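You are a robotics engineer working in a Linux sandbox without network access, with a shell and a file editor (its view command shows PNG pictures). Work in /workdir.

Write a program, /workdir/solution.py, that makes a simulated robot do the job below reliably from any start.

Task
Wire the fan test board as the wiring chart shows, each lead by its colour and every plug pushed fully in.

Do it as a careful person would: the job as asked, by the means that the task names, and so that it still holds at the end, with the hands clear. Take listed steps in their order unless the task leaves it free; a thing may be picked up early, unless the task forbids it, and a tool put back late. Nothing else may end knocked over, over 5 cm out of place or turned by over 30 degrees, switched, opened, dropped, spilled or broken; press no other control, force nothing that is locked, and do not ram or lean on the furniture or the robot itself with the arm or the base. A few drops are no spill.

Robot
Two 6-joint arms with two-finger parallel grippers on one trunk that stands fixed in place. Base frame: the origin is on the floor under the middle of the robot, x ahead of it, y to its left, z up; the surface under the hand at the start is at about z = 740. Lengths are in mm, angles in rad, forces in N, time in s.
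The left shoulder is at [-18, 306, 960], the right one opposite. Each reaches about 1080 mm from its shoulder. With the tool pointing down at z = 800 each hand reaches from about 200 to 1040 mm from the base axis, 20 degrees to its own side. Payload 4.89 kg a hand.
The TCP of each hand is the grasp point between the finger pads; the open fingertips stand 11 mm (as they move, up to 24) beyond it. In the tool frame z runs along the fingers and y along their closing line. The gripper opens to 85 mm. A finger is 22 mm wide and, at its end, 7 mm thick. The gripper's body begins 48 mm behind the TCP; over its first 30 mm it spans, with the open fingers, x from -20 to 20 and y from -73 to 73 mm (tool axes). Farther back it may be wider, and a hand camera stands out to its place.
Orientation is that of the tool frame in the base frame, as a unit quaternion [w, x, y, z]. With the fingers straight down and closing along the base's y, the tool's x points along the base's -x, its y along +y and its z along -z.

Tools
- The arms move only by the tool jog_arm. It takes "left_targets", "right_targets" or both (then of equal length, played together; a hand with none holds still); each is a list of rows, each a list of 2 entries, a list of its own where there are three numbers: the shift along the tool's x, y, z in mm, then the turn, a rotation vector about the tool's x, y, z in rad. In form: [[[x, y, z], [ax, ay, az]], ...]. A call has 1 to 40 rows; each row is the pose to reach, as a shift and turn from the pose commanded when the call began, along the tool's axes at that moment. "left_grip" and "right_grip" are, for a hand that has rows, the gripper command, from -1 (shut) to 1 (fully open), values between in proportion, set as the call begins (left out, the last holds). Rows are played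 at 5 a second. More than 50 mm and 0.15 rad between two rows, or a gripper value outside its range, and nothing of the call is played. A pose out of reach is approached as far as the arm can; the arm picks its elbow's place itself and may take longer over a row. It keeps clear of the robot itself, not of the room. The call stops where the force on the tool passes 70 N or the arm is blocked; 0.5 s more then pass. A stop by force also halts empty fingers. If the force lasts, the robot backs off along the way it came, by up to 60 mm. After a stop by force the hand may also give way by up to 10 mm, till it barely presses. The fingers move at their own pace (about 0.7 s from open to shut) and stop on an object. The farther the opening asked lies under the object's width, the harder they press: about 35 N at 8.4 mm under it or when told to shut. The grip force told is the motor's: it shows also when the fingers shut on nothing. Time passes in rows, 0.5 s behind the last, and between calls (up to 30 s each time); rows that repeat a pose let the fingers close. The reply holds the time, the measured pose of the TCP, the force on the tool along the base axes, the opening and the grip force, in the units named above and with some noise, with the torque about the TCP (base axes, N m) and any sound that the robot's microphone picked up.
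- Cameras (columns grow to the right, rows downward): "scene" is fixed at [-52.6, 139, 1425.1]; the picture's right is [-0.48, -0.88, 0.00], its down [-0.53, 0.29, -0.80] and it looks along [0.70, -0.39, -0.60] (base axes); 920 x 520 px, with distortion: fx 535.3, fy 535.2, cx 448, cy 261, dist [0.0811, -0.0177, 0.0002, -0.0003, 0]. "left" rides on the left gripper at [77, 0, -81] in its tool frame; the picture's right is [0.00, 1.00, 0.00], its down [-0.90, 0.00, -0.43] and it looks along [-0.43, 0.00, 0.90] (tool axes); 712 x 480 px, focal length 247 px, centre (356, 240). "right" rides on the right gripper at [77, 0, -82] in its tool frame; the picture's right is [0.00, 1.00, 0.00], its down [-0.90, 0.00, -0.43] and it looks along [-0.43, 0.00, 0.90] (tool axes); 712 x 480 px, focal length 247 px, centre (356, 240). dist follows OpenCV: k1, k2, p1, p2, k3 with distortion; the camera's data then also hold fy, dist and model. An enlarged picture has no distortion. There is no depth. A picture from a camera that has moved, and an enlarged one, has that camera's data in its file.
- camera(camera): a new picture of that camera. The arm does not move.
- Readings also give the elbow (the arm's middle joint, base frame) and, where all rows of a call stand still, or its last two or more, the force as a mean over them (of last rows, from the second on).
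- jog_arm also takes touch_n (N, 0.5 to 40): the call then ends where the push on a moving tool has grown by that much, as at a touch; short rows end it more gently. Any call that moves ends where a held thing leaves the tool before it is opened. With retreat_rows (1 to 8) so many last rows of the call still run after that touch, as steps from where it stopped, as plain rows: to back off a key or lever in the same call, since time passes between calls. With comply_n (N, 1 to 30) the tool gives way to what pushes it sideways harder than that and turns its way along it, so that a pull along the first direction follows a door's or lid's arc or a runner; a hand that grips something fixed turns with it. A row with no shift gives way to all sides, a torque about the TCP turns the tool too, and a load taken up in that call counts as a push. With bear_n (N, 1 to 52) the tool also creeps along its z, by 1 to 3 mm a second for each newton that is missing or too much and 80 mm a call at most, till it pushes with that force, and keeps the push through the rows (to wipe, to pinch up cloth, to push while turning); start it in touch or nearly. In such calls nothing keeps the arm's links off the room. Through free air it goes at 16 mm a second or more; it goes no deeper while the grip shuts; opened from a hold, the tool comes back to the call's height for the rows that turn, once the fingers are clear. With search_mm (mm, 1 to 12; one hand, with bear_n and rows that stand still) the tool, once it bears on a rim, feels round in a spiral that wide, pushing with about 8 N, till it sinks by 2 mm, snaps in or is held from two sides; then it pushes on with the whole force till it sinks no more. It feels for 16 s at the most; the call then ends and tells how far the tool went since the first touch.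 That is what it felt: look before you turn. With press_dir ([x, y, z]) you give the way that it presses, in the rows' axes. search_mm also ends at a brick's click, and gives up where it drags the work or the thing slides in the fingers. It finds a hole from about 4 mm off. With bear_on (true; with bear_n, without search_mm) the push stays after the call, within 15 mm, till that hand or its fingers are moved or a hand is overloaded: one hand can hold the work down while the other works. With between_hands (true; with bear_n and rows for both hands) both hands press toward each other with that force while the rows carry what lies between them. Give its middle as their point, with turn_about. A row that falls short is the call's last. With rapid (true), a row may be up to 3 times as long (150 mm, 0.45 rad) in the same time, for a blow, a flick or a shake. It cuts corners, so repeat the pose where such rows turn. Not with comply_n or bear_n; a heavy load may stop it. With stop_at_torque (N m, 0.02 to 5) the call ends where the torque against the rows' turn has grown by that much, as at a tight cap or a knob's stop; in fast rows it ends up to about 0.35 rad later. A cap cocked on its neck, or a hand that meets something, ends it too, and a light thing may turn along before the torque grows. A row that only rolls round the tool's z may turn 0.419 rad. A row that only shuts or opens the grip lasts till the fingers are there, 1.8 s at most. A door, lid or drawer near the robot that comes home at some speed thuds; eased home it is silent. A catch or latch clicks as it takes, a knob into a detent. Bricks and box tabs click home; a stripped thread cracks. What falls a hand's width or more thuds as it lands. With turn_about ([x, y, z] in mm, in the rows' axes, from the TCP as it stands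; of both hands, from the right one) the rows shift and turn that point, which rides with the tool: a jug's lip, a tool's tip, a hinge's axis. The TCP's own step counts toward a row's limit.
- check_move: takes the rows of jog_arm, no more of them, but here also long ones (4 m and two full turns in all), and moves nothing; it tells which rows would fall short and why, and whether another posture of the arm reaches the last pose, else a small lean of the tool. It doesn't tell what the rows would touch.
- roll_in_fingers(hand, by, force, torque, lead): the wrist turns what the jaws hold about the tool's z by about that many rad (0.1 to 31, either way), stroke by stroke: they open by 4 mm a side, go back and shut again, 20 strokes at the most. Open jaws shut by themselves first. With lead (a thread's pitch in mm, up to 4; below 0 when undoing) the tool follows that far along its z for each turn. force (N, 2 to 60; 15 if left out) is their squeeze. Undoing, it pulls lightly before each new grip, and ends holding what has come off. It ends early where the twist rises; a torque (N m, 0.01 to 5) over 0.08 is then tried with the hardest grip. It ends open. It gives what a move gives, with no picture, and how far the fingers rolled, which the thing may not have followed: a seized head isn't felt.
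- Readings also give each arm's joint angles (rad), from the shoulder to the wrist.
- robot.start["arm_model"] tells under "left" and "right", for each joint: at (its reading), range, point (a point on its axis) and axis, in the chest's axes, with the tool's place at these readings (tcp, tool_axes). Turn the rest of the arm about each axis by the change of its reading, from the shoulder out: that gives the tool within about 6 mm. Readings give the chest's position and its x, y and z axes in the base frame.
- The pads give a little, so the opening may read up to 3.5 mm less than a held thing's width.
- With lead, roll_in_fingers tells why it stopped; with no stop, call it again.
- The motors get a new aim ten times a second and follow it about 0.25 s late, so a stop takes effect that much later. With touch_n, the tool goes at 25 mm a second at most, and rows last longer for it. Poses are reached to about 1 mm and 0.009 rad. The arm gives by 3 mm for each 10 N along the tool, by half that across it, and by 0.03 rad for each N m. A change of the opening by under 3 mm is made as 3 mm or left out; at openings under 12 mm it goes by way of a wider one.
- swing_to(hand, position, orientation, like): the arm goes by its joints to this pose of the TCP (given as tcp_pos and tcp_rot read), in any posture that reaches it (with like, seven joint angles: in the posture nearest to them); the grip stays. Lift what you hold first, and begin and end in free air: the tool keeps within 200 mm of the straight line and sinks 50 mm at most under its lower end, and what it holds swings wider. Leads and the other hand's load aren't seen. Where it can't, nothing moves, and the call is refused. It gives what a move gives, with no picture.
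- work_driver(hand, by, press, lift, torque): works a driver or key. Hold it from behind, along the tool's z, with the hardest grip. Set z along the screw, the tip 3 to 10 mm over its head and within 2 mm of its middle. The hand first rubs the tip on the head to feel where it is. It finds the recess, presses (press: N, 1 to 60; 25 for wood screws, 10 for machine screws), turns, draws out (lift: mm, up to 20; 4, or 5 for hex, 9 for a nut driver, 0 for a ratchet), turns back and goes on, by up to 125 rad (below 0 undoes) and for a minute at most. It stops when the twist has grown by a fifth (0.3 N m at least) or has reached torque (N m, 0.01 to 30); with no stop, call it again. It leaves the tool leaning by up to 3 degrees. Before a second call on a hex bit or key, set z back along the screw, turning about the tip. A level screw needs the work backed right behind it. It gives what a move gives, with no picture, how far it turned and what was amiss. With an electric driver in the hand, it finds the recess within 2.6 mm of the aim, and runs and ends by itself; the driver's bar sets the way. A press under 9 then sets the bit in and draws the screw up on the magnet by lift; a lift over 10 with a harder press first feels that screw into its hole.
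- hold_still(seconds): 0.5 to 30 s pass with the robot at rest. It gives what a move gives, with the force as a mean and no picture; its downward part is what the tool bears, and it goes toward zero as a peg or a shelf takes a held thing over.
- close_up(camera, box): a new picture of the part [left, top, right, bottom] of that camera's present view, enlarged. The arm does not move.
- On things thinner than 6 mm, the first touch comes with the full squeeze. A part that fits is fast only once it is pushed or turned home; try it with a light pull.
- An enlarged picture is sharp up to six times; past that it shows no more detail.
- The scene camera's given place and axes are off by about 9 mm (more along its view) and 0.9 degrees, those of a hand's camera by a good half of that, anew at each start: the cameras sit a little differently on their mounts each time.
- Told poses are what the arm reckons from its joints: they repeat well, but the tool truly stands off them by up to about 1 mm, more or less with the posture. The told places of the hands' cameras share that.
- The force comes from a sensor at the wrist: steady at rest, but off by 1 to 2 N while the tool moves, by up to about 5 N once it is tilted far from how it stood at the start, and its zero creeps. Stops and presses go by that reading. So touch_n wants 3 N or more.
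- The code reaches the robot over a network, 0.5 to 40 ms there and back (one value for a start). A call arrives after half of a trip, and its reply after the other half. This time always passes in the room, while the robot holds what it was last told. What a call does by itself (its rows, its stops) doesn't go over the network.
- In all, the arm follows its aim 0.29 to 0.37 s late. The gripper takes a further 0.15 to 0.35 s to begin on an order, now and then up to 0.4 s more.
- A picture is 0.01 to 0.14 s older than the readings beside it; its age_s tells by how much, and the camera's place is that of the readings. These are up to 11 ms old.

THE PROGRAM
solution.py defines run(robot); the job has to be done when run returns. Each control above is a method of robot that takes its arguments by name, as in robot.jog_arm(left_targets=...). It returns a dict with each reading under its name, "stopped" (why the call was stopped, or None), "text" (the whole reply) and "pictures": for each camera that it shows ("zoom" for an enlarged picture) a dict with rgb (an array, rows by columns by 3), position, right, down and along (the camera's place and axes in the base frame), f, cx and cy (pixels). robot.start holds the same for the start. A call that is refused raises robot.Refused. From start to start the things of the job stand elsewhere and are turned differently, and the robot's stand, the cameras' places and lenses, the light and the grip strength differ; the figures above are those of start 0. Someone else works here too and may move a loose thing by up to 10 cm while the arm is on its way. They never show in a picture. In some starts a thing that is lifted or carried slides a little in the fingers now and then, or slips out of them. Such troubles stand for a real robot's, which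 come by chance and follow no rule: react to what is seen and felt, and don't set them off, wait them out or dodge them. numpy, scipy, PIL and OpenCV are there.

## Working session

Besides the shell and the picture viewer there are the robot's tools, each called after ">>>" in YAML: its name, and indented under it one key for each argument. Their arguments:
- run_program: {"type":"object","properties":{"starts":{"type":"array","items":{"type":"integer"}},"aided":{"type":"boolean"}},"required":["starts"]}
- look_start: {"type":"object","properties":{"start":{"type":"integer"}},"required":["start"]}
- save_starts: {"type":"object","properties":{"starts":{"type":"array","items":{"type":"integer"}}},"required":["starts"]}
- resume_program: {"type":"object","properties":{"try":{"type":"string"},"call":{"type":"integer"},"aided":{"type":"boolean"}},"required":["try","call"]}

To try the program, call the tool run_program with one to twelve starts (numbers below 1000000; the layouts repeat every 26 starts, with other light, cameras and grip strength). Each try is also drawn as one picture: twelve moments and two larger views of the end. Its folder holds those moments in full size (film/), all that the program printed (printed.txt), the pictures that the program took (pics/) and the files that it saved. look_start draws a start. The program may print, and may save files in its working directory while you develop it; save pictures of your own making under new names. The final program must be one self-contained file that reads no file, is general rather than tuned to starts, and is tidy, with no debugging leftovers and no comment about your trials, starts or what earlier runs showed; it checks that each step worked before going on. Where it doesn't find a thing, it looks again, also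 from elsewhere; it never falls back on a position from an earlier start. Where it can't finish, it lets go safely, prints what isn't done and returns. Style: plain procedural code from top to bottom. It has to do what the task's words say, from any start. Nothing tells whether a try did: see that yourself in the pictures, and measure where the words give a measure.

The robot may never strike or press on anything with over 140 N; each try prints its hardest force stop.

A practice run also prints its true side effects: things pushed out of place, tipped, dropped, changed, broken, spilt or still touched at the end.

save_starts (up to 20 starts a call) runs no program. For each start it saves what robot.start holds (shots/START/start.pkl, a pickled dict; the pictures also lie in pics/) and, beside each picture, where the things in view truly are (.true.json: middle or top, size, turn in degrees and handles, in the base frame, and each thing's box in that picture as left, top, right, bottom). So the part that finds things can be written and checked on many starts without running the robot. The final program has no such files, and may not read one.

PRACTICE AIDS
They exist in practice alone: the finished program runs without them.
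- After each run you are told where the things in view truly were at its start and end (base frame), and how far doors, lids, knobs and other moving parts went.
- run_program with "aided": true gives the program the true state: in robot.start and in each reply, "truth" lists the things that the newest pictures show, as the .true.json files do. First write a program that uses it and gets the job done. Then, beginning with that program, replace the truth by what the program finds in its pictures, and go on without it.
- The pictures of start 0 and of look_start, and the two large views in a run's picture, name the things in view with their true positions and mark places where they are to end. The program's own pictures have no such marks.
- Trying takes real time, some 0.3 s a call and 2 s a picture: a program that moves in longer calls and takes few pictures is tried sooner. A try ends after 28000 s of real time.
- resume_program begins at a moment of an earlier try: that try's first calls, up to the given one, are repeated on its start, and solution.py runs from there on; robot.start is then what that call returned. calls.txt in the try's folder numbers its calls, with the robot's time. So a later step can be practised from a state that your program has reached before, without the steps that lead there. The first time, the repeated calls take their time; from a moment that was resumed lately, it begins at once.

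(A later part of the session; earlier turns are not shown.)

View /workdir/v/w.png

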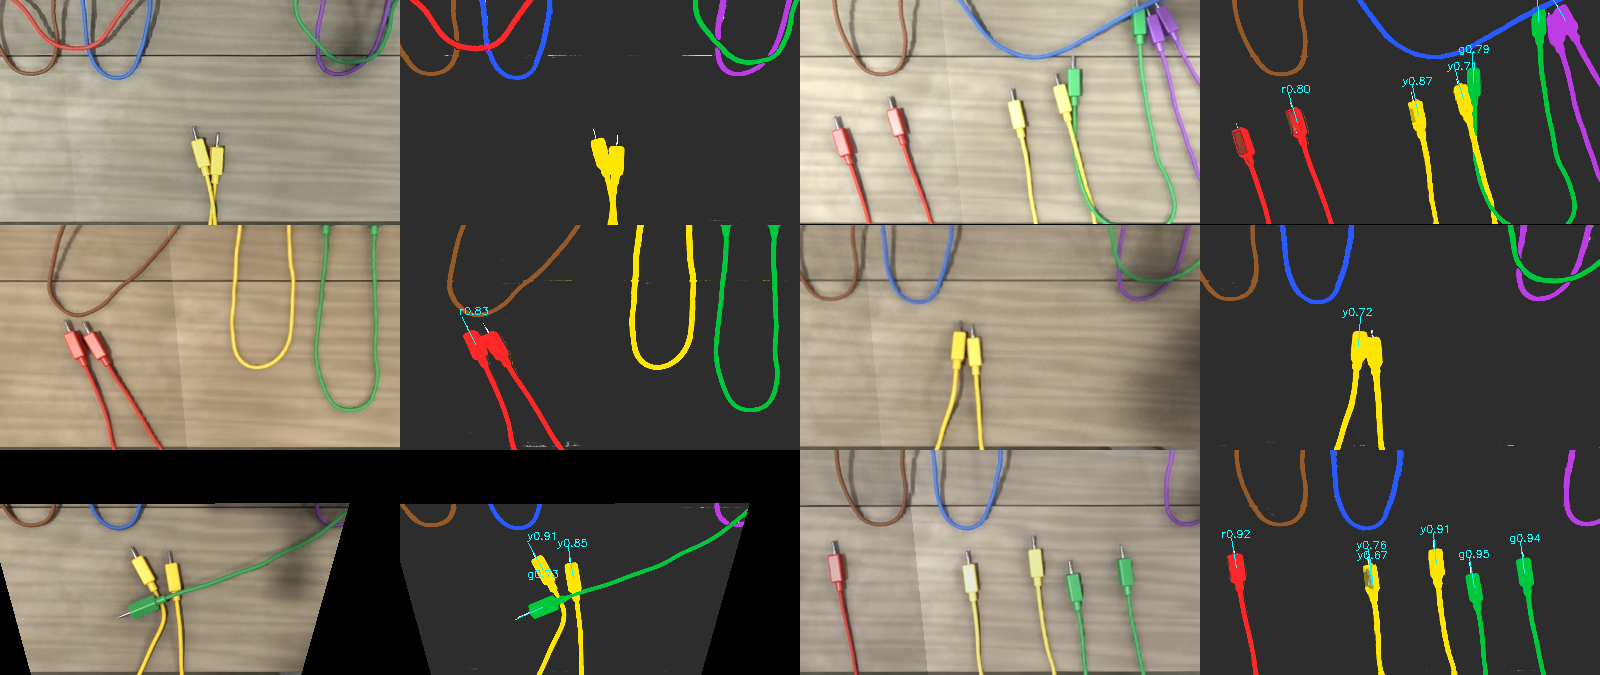

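```bash
cd /workdir; wc -l src/*.py; cat src/a_head.py src/b_arm.py
```

```text
  122 src/a_head.py
  273 src/b_arm.py
  241 src/c_cam.py
  249 src/d_see.py
  355 src/e_act.py
  143 src/f_run.py
   72 src/z_dbg.py
 1455 total
"""Wire the fan test board: seven coloured leads, fourteen banana plugs.

Lengths are in mm, angles in rad. Most of the work is done in the board's frame: its origin
lies on the bench under the socket SWITCH 1, u runs along the row of sockets, d into the
boxes and z up. A heading of 0 points at the board.
"""
from itertools import product
from types import SimpleNamespace

import cv2
import numpy as np
from scipy.optimize import least_squares
from scipy.spatial.transform import Rotation

# The wiring chart, and each socket's place along the row.
CHART = {
    "brown": ("SUPPLY L", "SWITCH IN"),
    "blue": ("SUPPLY N", "MOTOR COM"),
    "white": ("SWITCH 1", "MOTOR LOW"),
    "yellow": ("SWITCH 2", "MOTOR MED"),
    "red": ("SWITCH 3", "MOTOR HIGH"),
    "green": ("MOTOR MAIN", "CAPACITOR B"),
    "purple": ("MOTOR AUX", "CAPACITOR A"),
}
SOCKETS = {
    "SWITCH 1": 0, "SWITCH 2": 34, "SWITCH 3": 68, "SWITCH IN": 102,
    "SUPPLY L": 158, "SUPPLY N": 192,
    "MOTOR COM": 248, "MOTOR HIGH": 282, "MOTOR MED": 316,
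    "MOTOR LOW": 350, "MOTOR MAIN": 384, "MOTOR AUX": 418,
    "CAPACITOR A": 474, "CAPACITOR B": 508,
}
SOCKET_Z = 52.0
ROW = np.array([[u, 0.0, SOCKET_Z] for u in SOCKETS.values()])
BENCH_Z = 740.0
BENCH_U = (-190, 690)
BENCH_D = (-355, 150)
LID_Z = 82.0

# What the arms keep clear of, as boxes (u from, to, d from, to, z from, to).
OBSTACLES = np.array([
    [-24, 530, 0, 85, 0, LID_Z],        # the four housings
    [15, 190, 12, 60, 0, 105],          # knob and button
    [295, 420, 2, 68, 0, 150],          # motor
    [468, 514, 20, 50, 0, 118],         # capacitor
    [0, 505, 125, 330, 0, 130],         # the leaning chart, in three steps
    [0, 505, 160, 330, 0, 260],
    [0, 505, 195, 330, 0, 390],
    [-3000, 3000, 325, 900, -800, 3000],  # wall
    [-900, -195, -340, 120, 0, 60],     # other people's things on the bench
], float)

# A plug, measured along its axis from the middle of its square body.
PLUG_WIDTH = 12.0
BODY_HALF = 14.0
PIN_LENGTH = 14.0
PIN_TIP = BODY_HALF + PIN_LENGTH
SLEEVE_END = -23.0
CORD_LENGTH = 385.0

# Tints are log(red / green) + i log(green / blue), less the bench's; hues are angles round white.
WHITE_TINT = -0.07 - 0.1j
HUES = {"red": 5, "brown": 38, "yellow": 82, "green": 148, "blue": 226, "purple": 305}

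# The hand: how far its nearly shut fingers reach past the TCP, and their size.
FINGER_REACH = 23.8
FINGER_HALF_WIDTH = 11.0
FINGER_THICKNESS = 7.0
FULL_OPENING = 85.0
PICTURE_SIZE = (712, 480)
HANDS = ("right", "left")

# Inner leads are wired first, so that no plug has to go in under a finished lead.
WORK_ORDER = ("brown", "blue", "purple", "green", "red", "yellow", "white")
ROUNDS = 1
ATTEMPTS = 8        # moves for one lead in one round
OPEN_D = -205.0     # the loops of seated leads end short of this line
CARRY_Z = 88.0      # a carried plug passes over the seated ones
PIN_GAP = 8.0       # between the pin and the board, before the push
ROLLS = (0, 0.15, -0.15, 0.3, -0.3)     # a plug may go in rolled, for the sake of reach
FLIPS = (0, np.pi)  # the fingers hold the same with the hand turned half round
PULL_LIMIT = 9.0    # N; a cord that pulls harder than this is caught on something
PUSH_LIMIT = 46.0   # N


# ---------------------------------------------------------------- geometry

def wrap(angle):
    return (angle + np.pi) % (2 * np.pi) - np.pi


def turn(axis, angle):
    return Rotation.from_euler(axis, angle).as_matrix()


def frame(position, rotation):
    pose = np.eye(4)
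    pose[:3, :3], pose[:3, 3] = rotation, position
    return pose


def apply(pose, points):
    return np.asarray(points, float) @ pose[:3, :3].T + pose[:3, 3]


def shifted(pose, by):
    return frame(pose[:3, 3] + by, pose[:3, :3])


def forward(heading):
    return np.array([-np.sin(heading), np.cos(heading), 0.0])


def attitude(heading, tilt=0.0, flip=0.0):
    """Fingers down and tilted toward the heading. The camera trails behind, or leads if flipped."""
    down = np.array([[0.0, -1, 0], [-1, 0, 0], [0, 0, -1]])
    return turn("z", heading) @ turn("x", tilt) @ down @ turn("z", flip)


def board_frame(x, y, z, yaw):
    return frame([x, y, z], turn("z", yaw))


# ---------------------------------------------------------------- the arms' reach

def make_arm(start, name):
    model = start["arm_model"][name]
    moving = [k for k, (low, high) in enumerate(model["range"]) if high > low]
    chest = np.array(start["chest position"], float)
    tool = measured_pose(start, name)
    camera = camera_pose(start["pictures"][name])
    return SimpleNamespace(
        name=name, moving=moving,
        rest=np.array(model["at"])[moving],
        limits=np.array(model["range"])[moving],
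        pivots=np.array(model["point"])[moving] + chest,
        axes=np.array(model["axis"])[moving],
        rest_tool=frame(np.array(model["tcp"]) + chest, np.array(model["tool_axes"]).T),
        aim=tool, mount=np.linalg.inv(tool) @ camera, camera_fix=np.eye(4),
        board=None, calibrated=False, parked=False)


def measured_pose(reading, name):
    w, x, y, z = reading[name + "_tcp_rot"]
    return frame(reading[name + "_tcp_pos"], Rotation.from_quat([x, y, z, w]).as_matrix())


def arm_shape(arm, joints):
    """For rows of joint angles: the joints' pivots and axes, the TCP and the tool's axes."""
    rotation = np.tile(np.eye(3), (len(joints), 1, 1))
    offset = np.zeros((len(joints), 3))
    pivots, axes = [], []
    for pivot, axis, angle in zip(arm.pivots, arm.axes, (joints - arm.rest).T):
        pivots.append(rotation @ pivot + offset)
        axes.append(rotation @ axis)
        rotation = rotation @ Rotation.from_rotvec(angle[:, None] * axis).as_matrix()
        offset = pivots[-1] - rotation @ pivot
    tcp = rotation @ arm.rest_tool[:3, 3] + offset
    return np.stack(pivots, 1), np.stack(axes, 1), tcp, rotation @ arm.rest_tool[:3, :3]


def bearing(arm, poses):
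    """The direction from the arm's foot to the TCP, and the hand's yaw, in the base frame."""
    out = poses[..., :2, 3] - arm.pivots[0, :2]
    return np.arctan2(out[..., 1], out[..., 0]), np.arctan2(-poses[..., 1, 0], -poses[..., 0, 0])


def solve_joints(arm, poses):
    """Joint angles for base-frame poses, in the arm's own posture, and which were reached."""
    way, yaw = bearing(arm, poses)
    rest_way, rest_yaw = bearing(arm, arm.rest_tool)
    joints = np.tile(arm.rest, (len(poses), 1))
    joints[:, 0] += (way - rest_way) * arm.axes[0, 2]
    joints[:, 5] += wrap(yaw - rest_yaw - way + rest_way) * np.sign(arm.axes[5, 2])
    for _ in range(25):
        pivots, axes, tcp, rotation = arm_shape(arm, joints)
        twist = Rotation.from_matrix(poses[:, :3, :3] @ rotation.transpose(0, 2, 1)).as_rotvec()
        error = np.hstack([(poses[:, :3, 3] - tcp) / 400, twist])
        if np.abs(error).max() < 5e-4:
            break
        jacobian = np.concatenate([np.cross(axes, tcp[:, None] - pivots) / 400, axes], 2)
        normal = jacobian @ jacobian.transpose(0, 2, 1) + 1e-4 * np.eye(6)
        step = np.linalg.solve(normal, jacobian @ error[..., None])[..., 0]
        joints += step / np.maximum(1, np.abs(step).max(1, keepdims=True) / 0.4)
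        joints[:, 2] = np.maximum(joints[:, 2], 0.1)
    joints[:, 5] = wrap(joints[:, 5])
    inside = (joints > arm.limits[:, 0] + 0.08) & (joints < arm.limits[:, 1] - 0.08)
    return joints, (np.abs(error).max(1) < 2e-3) & inside.all(1)


def hand_spheres(opening=22.0):
    """Spheres (x, y, z, radius) in the tool frame that cover the hand and its camera."""
    pad = opening / 2
    fingers = [[x, side * y, z, r] for side in (-1, 1) for x, y, z, r in (
        (-7.5, pad + 3.5, 20, 3.5), (7.5, pad + 3.5, 20, 3.5), (-7.5, pad + 3.5, 5, 3.5),
        (0, pad + 7, 5, 7), (0, pad + 7, -8, 9), (-8, pad + 12, -24, 11), (8, pad + 12, -24, 11),
        (0, pad + 28, -40, 17), (0, 50, -62, 20), (0, 20, -62, 20))]
    body = [[0, 0, -105, 40], [0, 0, -150, 40], [0, 0, -195, 42], [0, 0, -242, 58],
            [55, 0, -115, 15], [86, 0, -98, 27]]
    return np.array(fingers + body, float)


def clearance(centres, radii, boxes):
    """The least gap between spheres (..., n, 3) and boxes."""
    centres = centres[..., None, :]
    outside = np.maximum(np.maximum(boxes[:, 0::2] - centres, centres - boxes[:, 1::2]), 0)
    return (np.linalg.norm(outside, axis=-1).min(-1) - radii).min(-1)


def gap_to(arm, poses, joints, boxes):
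    """How far the hand and the links keep from the boxes and the bench at each board-frame pose."""
    pivots = apply(np.linalg.inv(arm.board), arm_shape(arm, joints)[0])
    links = np.stack([pivots[:, k] + part * (pivots[:, k + 1] - pivots[:, k])
                      for k in (2, 3, 4) for part in (0.3, 0.6, 0.85, 1)], 1)
    spheres = hand_spheres()
    centres = spheres[:, :3] @ poses[:, :3, :3].transpose(0, 2, 1) + poses[:, None, :3, 3]
    over_bench = (centres[..., 2] - spheres[:, 3])[:, spheres[:, 2] < -30].min(1)
    return np.min([clearance(links, 68.0, boxes), links[..., 2].min(1) - 80,
                   clearance(centres, spheres[:, 3], boxes), over_bench - 15], 0)


def strain(arm, poses, boxes=OBSTACLES):
    """How awkward each board-frame pose is (inf if out of reach or not clear), and its joint angles."""
    poses = np.array(poses)
    joints, reached = solve_joints(arm, arm.board @ poses)
    elbow = joints[:, 2]
    wrist_out = np.linalg.norm(arm_shape(arm, joints)[0][:, 5, :2] - arm.pivots[0, :2], axis=1)
    cost = 2 * np.maximum(0.7 - elbow, 0) + np.maximum(380 - wrist_out, 0) / 100
    good = reached & (gap_to(arm, poses, joints, boxes) > 1.5) & (elbow > 0.3) & (wrist_out > 240)
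    return np.where(good, cost, np.inf), joints


# ---------------------------------------------------------------- moving

def tool_pose(job, arm):
    """Where the hand is, in the board's frame."""
    return np.linalg.inv(arm.board) @ measured_pose(job.reading, arm.name)


def tool_force(job, arm):
    return arm.board[:3, :3].T @ job.reading[arm.name + "_contact_force"]


def opening_of(job, arm):
    return job.reading[arm.name + "_opening"]


def line(arm, start, end, step):
    """Base-frame poses from start to end, turning the way round that the wrist allows."""
    spin = wrap(bearing(arm, end)[1] - bearing(arm, start)[1])
    if abs(spin) > 0.5:
        first, last = solve_joints(arm, np.array([start, end]))[0]
        by_joints = (last - first)[[0, 5]] @ arm.axes[[0, 5], 2]
        spin = by_joints + wrap(spin - by_joints)
    lean = Rotation.from_matrix(start[:3, :3].T @ turn("z", -spin) @ end[:3, :3]).as_rotvec()
    shift = end[:3, 3] - start[:3, 3]
    count = int(max(np.linalg.norm(shift) / step, (abs(spin) + np.linalg.norm(lean)) / 0.14)) + 1
    return [frame(start[:3, 3] + part * shift,
                  turn("z", part * spin) @ start[:3, :3]
                  @ Rotation.from_rotvec(part * lean).as_matrix())
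            for part in np.arange(1, count + 1) / count]


def rows_from(start, poses):
    """Poses as the robot's rows. Their turns run on past half a turn."""
    rows, last = [], np.zeros(3)
    for step in np.linalg.inv(start) @ poses:
        twist = Rotation.from_matrix(step[:3, :3]).as_rotvec()
        if twist @ last < -1:
            twist *= 1 - 2 * np.pi / np.linalg.norm(twist)
        rows.append([step[:3, 3].tolist(), twist.tolist()])
        last = twist
    return rows


def path(arm, targets, step):
    poses = [arm.aim]
    for target in targets:
        poses += line(arm, poses[-1], arm.board @ target, step)
    return poses[1:]


def route(arm, target):
    """Board-frame poses from here to a target, with the joints turning evenly.

    Such a way stays in reach. It is arched as far as is needed to pass over the board and the leads.
    """
    first, last = solve_joints(arm, np.array([arm.aim, arm.board @ target]))[0]
    parts = np.linspace(0, 1, 400)[:, None]
    boxes = np.array([*OBSTACLES, [*BENCH_U, *BENCH_D, 0, 70]])
    ways = []
    for arch in (0, 0.08, 0.16, 0.3):
        joints = first + parts * (last - first) - arch * np.sin(np.pi * parts) * [0, 1, 0, 0, 0, 0]
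        poses = np.linalg.inv(arm.board) @ np.array(list(map(frame, *arm_shape(arm, joints)[2:])))
        gaps = gap_to(arm, poses[::7], joints[::7], boxes)
        ways.append((min(gaps.min() + 2 - min(gaps[0], gaps[-1], 25), 0), poses))
        if ways[-1][0] == 0:
            break
    poses = max(ways, key=lambda way: way[0])[1]
    steps = np.linalg.inv(poses[:-1]) @ poses[1:]
    effort = np.cumsum(np.maximum(np.linalg.norm(steps[:, :3, 3], axis=1) / 41,
                                  Rotation.from_matrix(steps[:, :3, :3]).magnitude() / 0.12))
    return [*poses[np.searchsorted(effort, np.arange(1, effort[-1]))], target]


def move(job, arm, *targets, step=45.0, opening=None, settle=0, **options):
    """Take the hand through board-frame poses. Returns whether it went all the way."""
    poses = path(arm, targets, step) or [arm.aim]
    poses += [poses[-1]] * settle
    if opening is not None:
        options[arm.name + "_grip"] = 2 * opening / FULL_OPENING - 1
    arm.parked = False
    while poses:
        rows = rows_from(arm.aim, poses[:40])
        count = next((k for k, row in enumerate(rows) if np.linalg.norm(row[1]) > 2.8), len(rows))
        job.reading = job.robot.jog_arm(**{arm.name + "_targets": rows[:count]}, **options)
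        job.snapped |= "snap" in job.reading["text"]
        here = measured_pose(job.reading, arm.name)
        if job.reading["stopped"] or "out of reach" in job.reading["text"]:
            arm.aim = here
            return False
        arm.aim, poses = poses[count - 1], poses[count:]
    off = np.linalg.inv(arm.aim) @ here
    unloaded = np.linalg.norm(tool_force(job, arm)) < 4.5
    if unloaded and (np.linalg.norm(off[:3, 3]) > 1.2 or np.abs(off[:3, :3] - np.eye(3)).max() > 0.01):
        arm.aim = here
    return True


def option(cost, poses, **details):
    """A way of doing something: what it costs and the poses that the hand must take."""
    return SimpleNamespace(cost=cost, poses=poses, **details)


def feasible(job, arm, options):
    """The options that this arm can carry out without winding its wrist round, easiest first."""
    if not options:
        return []
    poses = np.concatenate([choice.poses for choice in options])
    strains, joints = map(np.concatenate, zip(*(strain(arm, poses[k:k + 500], in_the_way(job))
                                                for k in range(0, len(poses), 500))))
    starts = np.cumsum([0] + [len(choice.poses) for choice in options[:-1]])
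    winding = np.maximum.reduceat(joints[:, 5], starts) - np.minimum.reduceat(joints[:, 5], starts)
    for failed in job.failed:
        strains += 0.5 * (np.abs((poses - failed)[:, :3] / [0.2, 0.2, 0.2, 8]).max((1, 2)) < 1)
    costs = np.maximum.reduceat(strains, starts) + [choice.cost for choice in options]
    return [SimpleNamespace(**{**vars(options[k]), "cost": costs[k], "arm": arm})
            for k in np.argsort(costs, kind="stable") if np.isfinite(costs[k]) and winding[k] < 3.5]


def easiest(job, options):
    """The working arm's easiest option; the other arm's only if it has none."""
    for arm in sorted(job.arms, key=lambda arm: arm is not job.arm):
        for choice in feasible(job, arm, options):
            return choice
    return None


def confirmed(job, arm, options):
    """The first of these options whose whole way the robot too says that it can go."""
    for choice in options[:6] + options[6::10][:6]:
        poses = path(arm, [*route(arm, choice.poses[0]), *choice.poses[1:]], 45)
        rows = rows_from(arm.aim, poses[::-1 - len(poses) // 40][::-1])
        if "every row is in reach" in job.robot.check_move(**{arm.name + "_targets": rows})["text"]:
            return choice
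    return None


def travel(job, arm, target, *then, **options):
    """Take the empty hand clear of the leads, on to a pose, and from there through further ones."""
    here = np.linalg.inv(arm.board) @ arm.aim
    if here[2, 3] < 95:
        move(job, arm, shifted(here, [0, 0, 100 - here[2, 3]]))
    return move(job, arm, *route(arm, target), *then, settle=1, **options)


def park(job, arm):
    """Lift the hand out of the other arm's way, to the spot by its shoulder farthest from the wall."""
    foot = arm.pivots[0]
    spots = [np.linalg.inv(arm.board) @ frame([foot[0] + 280, foot[1] * part, foot[2] + 440],
                                              attitude(-np.pi / 2)) for part in (1.0, 0.85, 0.7)]
    arm.parked = arm.parked or travel(job, arm, next((s for s in spots if s[1, 3] < 170), spots[-1]))
    return arm.parked


def take_over(job, arm):
    """Make this the working arm, once the other one is parked. Returns whether it is ready."""
    if not all(park(job, other) for other in job.arms if other is not arm):
        return False
    if not arm.calibrated:
        calibrate(job, arm)
    if arm.calibrated:
        job.arm = arm
    return arm.calibrated
```

```bash
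cd /workdir; cat src/c_cam.py
```

```text
# ---------------------------------------------------------------- pictures

def camera_pose(picture):
    return frame(picture["position"],
                 np.column_stack([picture["right"], picture["down"], picture["along"]]))


def as_view(picture, pose):
    """A picture with its camera's pose in the frame that it will be asked about."""
    return SimpleNamespace(
        rgb=picture["rgb"], told=camera_pose(picture), pose=pose, f=picture["f"],
        centre=np.array([picture["cx"], picture["cy"]]) - 0.5, dist=picture.get("dist"))


def project(view, points):
    local = apply(np.linalg.inv(view.pose), points)
    flat = local[..., :2] / np.maximum(local[..., 2:], 1.0)
    if view.dist is not None:
        r2 = np.minimum((flat ** 2).sum(-1, keepdims=True), 2.0)
        flat = flat * (1 + view.dist[0] * r2 + view.dist[1] * r2 ** 2)
    return view.centre + view.f * flat


def on_plane(view, pixels, axis, level):
    """Where the pixels' rays meet the plane at which this coordinate has this level."""
    flat = (np.asarray(pixels, float) - view.centre) / view.f
    rays = np.concatenate([flat, np.ones_like(flat[..., :1])], -1) @ view.pose[:3, :3].T
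    eye = view.pose[:3, 3]
    return eye + rays * (level - eye[axis]) / rays[..., axis:axis + 1]


def sample(view, points):
    """The picture's colours at a two-dimensional array of points, and which are in the picture."""
    pixels = project(view, points).astype(np.float32)
    height, width = view.rgb.shape[:2]
    seen = ((pixels >= 0) & (pixels <= [width - 1, height - 1])).all(-1)
    colours = cv2.remap(view.rgb, pixels, None, cv2.INTER_LINEAR, borderMode=cv2.BORDER_REPLICATE)
    return colours.astype(np.float32), seen


def look(job, arm, points=None):
    """A picture from this hand, enlarged to just hold the given board-frame points."""
    to_board = np.linalg.inv(arm.board)
    if points is None:
        picture = job.robot.camera(camera=arm.name)["pictures"][arm.name]
    else:
        whole = as_view(job.robot.start["pictures"][arm.name],
                        tool_pose(job, arm) @ arm.mount @ arm.camera_fix)
        size = np.array(PICTURE_SIZE)
        pixels = np.clip(project(whole, points), 0, size)
        low, high = pixels.min(0), pixels.max(0)
        extent = size * np.clip(((high - low) / size).max(), 1 / 6, 1)
        corner = np.clip((low + high - extent) / 2, 0, size - extent)
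        box = [int(round(v)) for v in (*corner, *(corner + extent))]
        picture = job.robot.close_up(camera=arm.name, box=box)["pictures"]["zoom"]
    return as_view(picture, to_board @ camera_pose(picture) @ arm.camera_fix)


def peaks(score, least, apart):
    """Row, column (to a fraction of a pixel) and value of each local maximum, best first."""
    top = (score == cv2.dilate(score, np.ones((apart, apart), np.uint8))) & (score > least)
    found = []
    for i, j in np.argwhere(top[1:-1, 1:-1]) + 1:
        fine = [(a - c) / (2 * min(a - 2 * b + c, -1e-9))
                for a, b, c in (score[i - 1:i + 2, j], score[i, j - 1:j + 2])]
        found.append((i + fine[0], j + fine[1], score[i, j]))
    return sorted(found, key=lambda peak: -peak[2])


# ---------------------------------------------------------------- finding the board

def board_marks():
    """Points on the board, and how light each looks: 1 white, 0 grey, -1 black."""
    marks = [(u, d, LID_Z, 1) for u in (-12, 8, 95, 115) for d in (10, 24)]
    marks += [(u, 10, LID_Z, 1) for u in (460, 475, 490, 505, 522)]
    marks += [(u, d, LID_Z, 0) for u in (145, 205) for d in (10, 35, 60)]
    marks += [(u, d, LID_Z, -0.7) for u in (235, 255, 275, 410, 432) for d in (6, 16)]
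    marks += [(u, 35, LID_Z + 9, -1) for u in (45, 51, 57)]
    marks += [(u, 35, LID_Z + 17, -1) for u in (485, 491, 497)]
    marks += [(u, -25, 0, 0) for u in (-10, 50, 110, 240, 330, 420, 490)]
    return np.array(marks, float)


def board_guesses(pictures):
    """Likely poses of the board, best first: its pattern of lids round the red button."""
    marks = board_marks()
    expected = marks[:, 3] - marks[:, 3].mean()
    button = np.array([175.0, 35.0, LID_Z + 4])
    yaws = np.radians(np.arange(0, 360, 1.0))
    around = np.einsum("yij,mj->ymi", turn("z", yaws), marks[:, :3] - button)
    guesses = []
    for picture in pictures:
        view = as_view(picture, camera_pose(picture))
        x, y = np.meshgrid(np.arange(0, 1400, 3.0), np.arange(-900, 900, 3.0))
        level = np.stack([x, y, np.full_like(x, BENCH_Z + button[2])], -1)
        rgb, seen = sample(view, level)
        red = seen * np.clip((rgb[..., 0] - rgb[..., 1:].max(-1)) / (rgb[..., 0] + 30) - 0.2, 0, 0.2) * 5
        red = red.astype(np.float32)
        spot = cv2.GaussianBlur(red, (0, 0), 2) - 2 * cv2.blur(red, (23, 23))
        for i, j, redness in peaks(spot, 0.2, 9)[:25]:
            centre = level[int(round(i)), int(round(j))]
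            rgb, seen = sample(view, centre + around)
            light = np.log(rgb.mean(-1) + 25)
            light = np.where(seen, light - light.mean(1, keepdims=True), 0)
            match = light @ expected / np.linalg.norm(expected) / np.sqrt((light ** 2).sum(1) + 0.5)
            k = match.argmax()
            origin = centre - turn("z", yaws[k]) @ button
            guesses.append((match[k] + 0.3 * redness, board_frame(*origin, yaws[k])))
    support = [score + 0.3 * sum(other for other, near in guesses if other > 0.7 and near is not pose
                                 and np.abs(apply(near, ROW) - apply(pose, ROW)).max() < 50)
               for score, pose in guesses]
    return [guesses[k][1] for k in np.argsort(support)[::-1] if support[k] > 0.7]


def find_rings(view, u_from, u_to, z_range, least=0.8):
    """Pixels of the sockets' brass rings in this part of the board's face."""
    scale = 3
    u, z = np.meshgrid(np.arange(u_from - 10, u_to + 10, 1 / scale),
                       np.arange(SOCKET_Z - z_range - 10, SOCKET_Z + z_range + 10, 1 / scale))
    rgb, seen = sample(view, np.stack([u, np.zeros_like(u), z], -1))
    brass = (rgb[..., :2].mean(-1) - rgb[..., 2]) / (rgb.mean(-1) + 20)
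    radius = np.hypot(*np.mgrid[-10 * scale:10 * scale + 1, -10 * scale:10 * scale + 1]) / scale
    ring = cv2.GaussianBlur(((radius > 2.5) & (radius < 7)).astype(np.float32), (0, 0), 1.5)
    score = cv2.matchTemplate(brass, ring, cv2.TM_CCOEFF_NORMED)
    whole = cv2.erode(seen.astype(np.uint8), np.ones((16 * scale, 16 * scale), np.uint8))
    score *= whole[10 * scale:-10 * scale, 10 * scale:-10 * scale]
    centres = [[u_from + j / scale, 0, SOCKET_Z - z_range + i / scale]
               for i, j, _ in peaks(score, least, 12 * scale)]
    return project(view, np.reshape(centres, (-1, 3)))


def match_row(points):
    """The shift and turn that lays the row of sockets on these points, or None if unclear."""
    flat = points[:, 0] + 1j * points[:, 1]
    fits = []
    for a in flat:
        for b in flat[flat.real > a.real + 100]:
            for first in ROW[:, 0]:
                for last in ROW[np.abs((ROW[:, 0] - first) / abs(b - a) - 1) < 0.07, 0]:
                    along = (b - a) / (last - first)
                    origin = a - first * along
                    miss = np.abs(origin + along * ROW[:, :1] - flat).min(1)
                    fits.append((np.maximum(1 - (miss / 6) ** 2, 0).sum(), origin, along))
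    if not fits:
        return None
    score, origin, along = max(fits, key=lambda fit: fit[0])
    rival = max([fit[0] for fit in fits if abs(fit[1] - origin) > 20], default=0)
    if score < 6 or score < rival + 0.8:
        return None
    yaw = np.angle(along)
    origin += 254 * (along - np.exp(1j * yaw))
    return board_frame(origin.real, origin.imag, 0, yaw)


def viewpoint(target, distance, heading, tilt):
    """The pose from which the hand's camera has the target just above the fingertips."""
    rotation = attitude(heading, tilt)
    return frame(np.array(target, float) - rotation @ (
        np.array([77, 0, -81]) + distance * np.array([-0.4, 0, 0.917])), rotation)


def sight_row(job, arm):
    """Look at the row from well above the bench and move the board's frame onto it."""
    for distance, heading in ((330, 0), (330, 0.3), (330, -0.3), (400, 0)):
        poses = [viewpoint([u, 0, SOCKET_Z], distance, heading, 0.35) for u in (254, 320, 190, 390, 460)]
        costs = strain(arm, poses)[0] + 0.1 * np.arange(len(poses))
        if np.isinf(costs.min()):
            continue
        travel(job, arm, poses[costs.argmin()], opening=22)
        view = look(job, arm, [[-60, 0, SOCKET_Z], [570, 0, SOCKET_Z]])
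        correction = match_row(on_plane(view, find_rings(view, -80, 590, 50, 0.65), 2, SOCKET_Z))
        if correction is not None:
            arm.board = arm.board @ correction
            return True
    return False


def find_board(job):
    """Set the board's frame for both arms. Returns whether the board was found."""
    pictures = list(job.robot.start["pictures"].values())
    for _ in range(3):
        for guess in board_guesses(pictures)[:2]:
            for arm in job.arms:
                arm.board = guess
            middle = [viewpoint([u, 0, SOCKET_Z], 330, 0, 0.35) for u in (100, 254)]
            arm = min(job.arms, key=lambda a: np.minimum(strain(a, middle)[0], 9).sum())
            other = job.arms[arm is job.arms[0]]
            if park(job, other) and sight_row(job, arm) and take_over(job, arm):
                other.board = arm.board
                return True
        for arm in job.arms:
            arm.board = np.eye(4)
            move(job, arm, shifted(arm.aim, [0, 0, 60]))
        pictures = [job.robot.camera(camera=name)["pictures"][name] for name in ("scene", *HANDS)]
    return False


def fit_camera(arm, sightings):
    """Fit the camera's true place on its hand, and the board's, to the rings that were seen."""
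    board = arm.board

    def unpack(v):
        return (frame(v[:3], Rotation.from_rotvec(v[3:6] / 100).as_matrix()),
                board @ board_frame(*v[6:9], v[9] / 100))

    def misses(v):
        fix, placed = unpack(v)
        terms = [v[:3] / 6, v[3:6] / 0.8, [(placed[2, 3] - BENCH_Z) / 1.0]]
        for view, sockets, pixels in sightings:
            view.pose = np.linalg.inv(placed) @ view.told @ fix
            depth = apply(np.linalg.inv(view.pose), sockets)[:, 2:]
            terms.append(((project(view, sockets) - pixels) * depth / view.f / 0.6).ravel())
        return np.concatenate(terms)

    start = np.r_[arm.camera_fix[:3, 3],
                  Rotation.from_matrix(arm.camera_fix[:3, :3]).as_rotvec() * 100, np.zeros(4)]
    arm.camera_fix, arm.board = unpack(least_squares(misses, start, loss="soft_l1", f_scale=2).x)


def calibrate(job, arm):
    """See the sockets from several sides, to learn how the camera sits on this hand."""
    sightings = []
    for distance, heading, tilt in ((300, 0, 0.3), (240, 0.7, 0.35), (210, 0, 0.7),
                                    (240, -0.7, 0.35), (215, 0, 0.05)):
        places = np.arange(90, 500, 40)
        poses = [viewpoint([u, 0, SOCKET_Z], distance, heading, tilt) for u in places]
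        costs = strain(arm, poses)[0] + np.abs(places - 290) / 500
        if np.isinf(costs.min()):
            continue
        u = places[costs.argmin()]
        travel(job, arm, poses[costs.argmin()], opening=22)
        view = look(job, arm, [[u - 150, 0, SOCKET_Z], [u + 150, 0, SOCKET_Z]])
        pixels = find_rings(view, -20, 530, 14)
        gaps = np.linalg.norm(on_plane(view, pixels, 1, 0)[:, None] - ROW, axis=-1)
        good = gaps.min(1, initial=99) < 14
        if good.sum() >= 3:
            sightings.append((view, ROW[gaps[good].argmin(1)], pixels[good]))
            fit_camera(arm, sightings)
    arm.calibrated = len(sightings) >= 3
```

```bash
cd /workdir; cat src/d_see.py
```

```text
# ---------------------------------------------------------------- seeing the leads

def over_bench(layer, usable):
    """How far each value of a layer lies above the bench's value round about."""
    middle = np.median(layer[usable])
    levels = np.clip((layer - middle) * 100 + 128.5, 0, 255)
    blanks = 255 * (np.indices(layer.shape).sum(0) % 2)
    around = cv2.medianBlur(np.where(usable, levels, blanks).astype(np.uint8), 45)
    return layer - middle - (around - 128.0) / 100


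def beyond(value, level, span):
    """A soft step from 0 to 1 as the value passes the level."""
    return np.clip((value - level) / span + 0.5, 0, 1)


def colour_masks(rgb, usable):
    """How surely each pixel shows each lead's colour, judged against the bench's own colour."""
    cast = np.median(rgb[usable] / (rgb[usable].mean(-1, keepdims=True) + 1), axis=0)
    light = np.log(rgb / cast + 10)
    bare = usable & (np.ptp(light, axis=-1) < 0.25)
    bright = beyond(over_bench(light.mean(-1), bare), 0.13, 0.08)
    tint = (over_bench(light[..., 0] - light[..., 1], bare)
            + 1j * over_bench(light[..., 1] - light[..., 2], bare))
    from_white = tint - WHITE_TINT
    nearest = np.abs(wrap(np.angle(from_white)[..., None] - np.radians(list(HUES.values())))).argmin(-1)
    vivid = np.minimum(np.abs(tint), np.abs(from_white))
    chroma = np.ptp(rgb / cast, axis=-1)
    unblurred = beyond(chroma / (cv2.dilate(chroma, np.ones((7, 7))) + 1), 0.36, 0.15)
    masks = {name: (nearest == k) * unblurred * beyond(vivid, 0.25 - 0.13 * bright * (name != "blue"), 0.1)
             for k, name in enumerate(HUES)}
    glare = beyond(over_bench(light.max(-1), bare), 0.13, 0.08) * beyond(np.abs(from_white), 0.07, 0.04)
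    for k, name in enumerate(HUES):
        beside = cv2.dilate(masks[name], cv2.getStructuringElement(cv2.MORPH_ELLIPSE, (11, 11)))
        masks[name] = np.maximum(masks[name], (nearest == k) * glare * beside)
    fringe = cv2.dilate(np.maximum(masks["red"], masks["yellow"]), np.ones((3, 3)))
    masks["brown"] = (nearest <= 1) * beyond(tint.real, 0.11, 0.06) * (1 - fringe)
    masks["white"] = bright * beyond(-tint.imag, 0.04, 0.04) * (1 - np.max(list(masks.values()), 0))
    return {name: (mask * usable).astype(np.float32) for name, mask in masks.items()}


def box_corners(box):
    return np.array([[u, d, z] for u in box[:2] for d in box[2:4] for z in box[4:]], float)


def plug_box(socket):
    """The room that a plug takes up in this socket."""
    u = SOCKETS[socket]
    return [u - 6, u + 6, SLEEVE_END - BODY_HALF, 0, SOCKET_Z - 6, SOCKET_Z + 6]


def hidden(view, tool, boxes, points):
    """Which of these points lie behind the hand or one of the boxes in the picture."""
    cover = np.zeros(view.rgb.shape[:2], np.uint8)
    to_camera = np.linalg.inv(view.pose)
    for box in boxes:
        corners = box_corners(box)
        if apply(to_camera, corners)[:, 2].min() > 20 and box[0] > BENCH_U[0]:
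            cv2.fillConvexPoly(cover, cv2.convexHull(project(view, corners).astype(np.int32)), 1)
    for *centre, radius in hand_spheres()[:-6]:
        centre = apply(tool, centre)
        size = 1.4 * radius * view.f / apply(to_camera, centre)[2]
        cv2.circle(cover, project(view, centre).astype(int).tolist(), int(size), 1, -1)
    return cv2.remap(cover, project(view, points).astype(np.float32), None, cv2.INTER_NEAREST) > 0


def empty_map(u_range, d_range, z):
    """A chart of what lies at this height, one pixel to the mm: rows along d, columns along u."""
    u, d = np.meshgrid(np.arange(*u_range, dtype=float), np.arange(*d_range, dtype=float))
    return SimpleNamespace(
        points=np.stack([u, d, np.full_like(u, z)], -1), corner=np.array([u[0, 0], d[0, 0]]),
        masks={name: np.zeros(u.shape, np.float32) for name in CHART},
        known=np.zeros(u.shape, bool), slant=np.zeros((*u.shape, 2)), plugs={})


def paint(plan, view, tool, boxes):
    """Enter a picture into a map."""
    rgb, seen = sample(view, plan.points)
    usable = seen & ~hidden(view, tool, boxes, plan.points)
    if usable.sum() < 2000:
        return
    for name, mask in colour_masks(rgb, usable).items():
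        plan.masks[name][usable] = mask[usable]
    rays = plan.points[usable] - view.pose[:3, 3]
    plan.slant[usable] = rays[:, :2] / rays[:, 2:]
    plan.known |= usable


def read_map(plan, layer, points):
    """A layer's values at board-frame points of any shape."""
    pixels = (np.asarray(points)[..., :2] - plan.corner).astype(np.float32)
    rows = pixels.reshape(-1, pixels.shape[-2], 2)
    return cv2.remap(layer.astype(np.float32), rows, None, cv2.INTER_LINEAR).reshape(pixels.shape[:-1])


def slant_at(plan, at):
    """How far a point seems to shift in the map for each mm that it lies lower."""
    return np.array([read_map(plan, plan.slant[..., k], [at])[0] for k in (0, 1)])


def any_lead(plan):
    return np.max(list(plan.masks.values()), 0)


def outside_plug(offsets, heading, slant, levels=(-1, -0.5, 0, 0.5, 1)):
    """How far these offsets from a plug's middle lie outside its outline, seen at this slant."""
    ahead = forward(heading)[:2]
    gaps = []
    for middle, half_length, half_width in ((0, BODY_HALF, 6.0), (-18.5, 4.5, 3.5), (-27, 4, 2.0)):
        for level in levels:
            local = offsets + level * half_width * slant
            gaps.append(np.maximum(np.abs(local @ ahead - middle) - half_length,
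                                   np.abs(local @ [ahead[1], -ahead[0]]) - half_width))
    return np.min(gaps, 0)


def fit_plug(plan, colour, near, headings, reach, front=np.inf):
    """The pose of a plug's outline that agrees best with the map, close to a place.

    Other leads may lie across it and count for nothing, as do a white plug's shaded sides.
    """
    evidence = plan.masks[colour] - (1 - any_lead(plan)) * plan.known
    size = 36
    offsets = np.stack(np.meshgrid(*[np.arange(-size, size + 1.0)] * 2), -1)
    window = np.stack(np.meshgrid(*[np.arange(-size - reach, size + reach + 1.0)] * 2), -1)
    patch = read_map(plan, evidence, near + window)
    slant = slant_at(plan, near)
    fits = []
    for heading in headings:
        gap = outside_plug(offsets, heading, slant)
        on_top = outside_plug(offsets, heading, slant, [1]) < 0
        along = offsets @ forward(heading)[:2]
        weights = np.clip(-gap, -1, 1) * (gap < 4) * np.where(along < -15, 1.5, 1)
        weights *= (along > -31) & (along < front)
        weights *= on_top | (gap > 0) | (colour != "white")
        score = cv2.matchTemplate(patch, (weights / np.abs(weights).sum()).astype(np.float32),
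                                  cv2.TM_CCORR)
        for i, j, value in peaks(score, 0.1, 3)[:1]:
            fits.append(SimpleNamespace(at=near + [j - reach, i - reach], heading=wrap(heading),
                                        slant=slant, score=value))
    return max(fits, key=lambda fit: fit.score, default=None)


def trace_cord(plan, colour, at, heading):
    """Places along a cord, 5 mm apart from here on backward, each with the heading back to here."""
    bends = np.linspace(-0.6, 0.6, 13)
    cord, lost = [], 0
    while len(cord) < CORD_LENGTH / 5 - 2 and lost < 5:
        ways = np.array([-forward(heading + bend)[:2] for bend in bends])
        support = read_map(plan, plan.masks[colour], at + ways[:, None] * [[3], [5], [7], [10]]).mean(1)
        best = (np.convolve(support, [0.25, 0.5, 0.25], "same") - 0.2 * np.abs(bends)).argmax()
        at, heading = at + 5 * ways[best], heading + bends[best]
        lost = 0 if support[best] > 0.3 else lost + 1
        cord.append((at, heading))
    return cord[:len(cord) - lost]


def cord_of(plan, colour, plug):
    return trace_cord(plan, colour, plug.at + SLEEVE_END * forward(plug.heading)[:2], plug.heading)


def find_plugs(plan, colour):
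    """The plugs of this colour that lie in a map with their cord behind them, clearest first."""
    fits = []
    for i, j, _ in peaks(cv2.GaussianBlur(plan.masks[colour], (0, 0), 5.5), 0.45, 13)[:8]:
        rough = fit_plug(plan, colour, plan.corner + [j, i], np.radians(np.arange(0, 360, 10)), 9)
        for flip in (0, np.pi) if rough else ():
            fit = fit_plug(plan, colour, rough.at, rough.heading + flip + np.radians(np.arange(-8, 9)), 5)
            if fit and fit.score > 0.63 and len(cord_of(plan, colour, fit)) >= 5:
                fits.append(fit)
                break
    plugs = []
    for fit in sorted(fits, key=lambda fit: -fit.score):
        if all(np.linalg.norm(fit.at - plug.at) > 10 for plug in plugs):
            plugs.append(fit)
    return plugs


def note_plugs(job):
    """Find the loose plugs in the bench's map."""
    for colour in CHART:
        count = len(open_sockets(job, colour))
        job.bench.plugs[colour] = find_plugs(job.bench, colour)[:count] if count else []


def clutter_map(plan, colour, own=None):
    """What a finger must not come down on: other leads, and the pins of all plugs but this one."""
    clutter = np.max([mask for name, mask in plan.masks.items() if name != colour], 0)
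    for plugs in plan.plugs.values():
        for plug in plugs:
            if plug is not own:
                ends = plug.at - plan.corner + np.outer([BODY_HALF, PIN_TIP], forward(plug.heading)[:2])
                cv2.polylines(clutter, [ends.round().astype(np.int32)], False, 1, 4)
    return clutter


def plug_stands_out(plan, colour, socket):
    """How far a plug of this colour stands out of the socket, by its rear end. None if there is none."""
    fit = fit_plug(plan, colour, np.array([SOCKETS[socket], -BODY_HALF - 5]), [0.0], 11, front=-2)
    if fit is None or fit.score < 0.5 or abs(fit.at[0] - SOCKETS[socket]) > 4:
        return None
    return -BODY_HALF - fit.at[1]


def in_the_way(job):
    """The board's parts and the seated plugs, as boxes."""
    return np.array([*OBSTACLES, *map(plug_box, job.seated)], float)


def overlook(job, arm, target, height, headings=(0, 0.8, -0.8, 1.5, -1.5), tilts=(0, -0.3, 0.3)):
    """Bring the camera to this height, as nearly over the target as the arm allows."""
    steps = (0, 40, -40, 90, -90, 150, -150, 230, -230)
    options = []
    for heading, tilt in product(headings, tilts):
        rotation = attitude(heading, tilt)
        for du, dd in product(steps, steps):
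            eye = np.array([target[0] + du, target[1] + dd, height])
            x, y, z = (rotation @ arm.mount[:3, :3]).T @ (target - eye)
            if abs(x) < 0.8 * z and -0.65 * z < y < -0.1 * z:
                pose = frame(eye - rotation @ arm.mount[:3, 3], rotation)
                options.append(option(np.hypot(du, dd) / 100 + 0.4 * abs(heading) + abs(tilt), [pose]))
    choice = confirmed(job, arm, feasible(job, arm, options))
    if choice:
        travel(job, arm, choice.poses[0], opening=22)


def scan(job, arm, plan, u_range, d_range, boxes):
    """Take an enlarged picture of this part of a map and enter it."""
    corners = [[u, d, plan.points[0, 0, 2]] for u in u_range for d in d_range]
    paint(plan, look(job, arm, corners), tool_pose(job, arm), boxes)


def survey(job):
    """Map the whole bench afresh from high above."""
    overlook(job, job.arm, np.array([250, -235, 0.0]), 400, [0], [0])
    job.bench = empty_map(BENCH_U, BENCH_D, PLUG_WIDTH / 2)
    for half in ((BENCH_U[0], 270), (230, BENCH_U[1])):
        scan(job, job.arm, job.bench, half, (BENCH_D[0], 70), in_the_way(job))
    note_plugs(job)


def look_closer(job, at, reach=95):
    """Map a part of the bench again from right above it."""
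    overlook(job, job.arm, np.array([*at, 0.0]), 270)
    scan(job, job.arm, job.bench, (at[0] - reach, at[0] + reach), (at[1] - reach, at[1] + reach),
         in_the_way(job))
    note_plugs(job)
```

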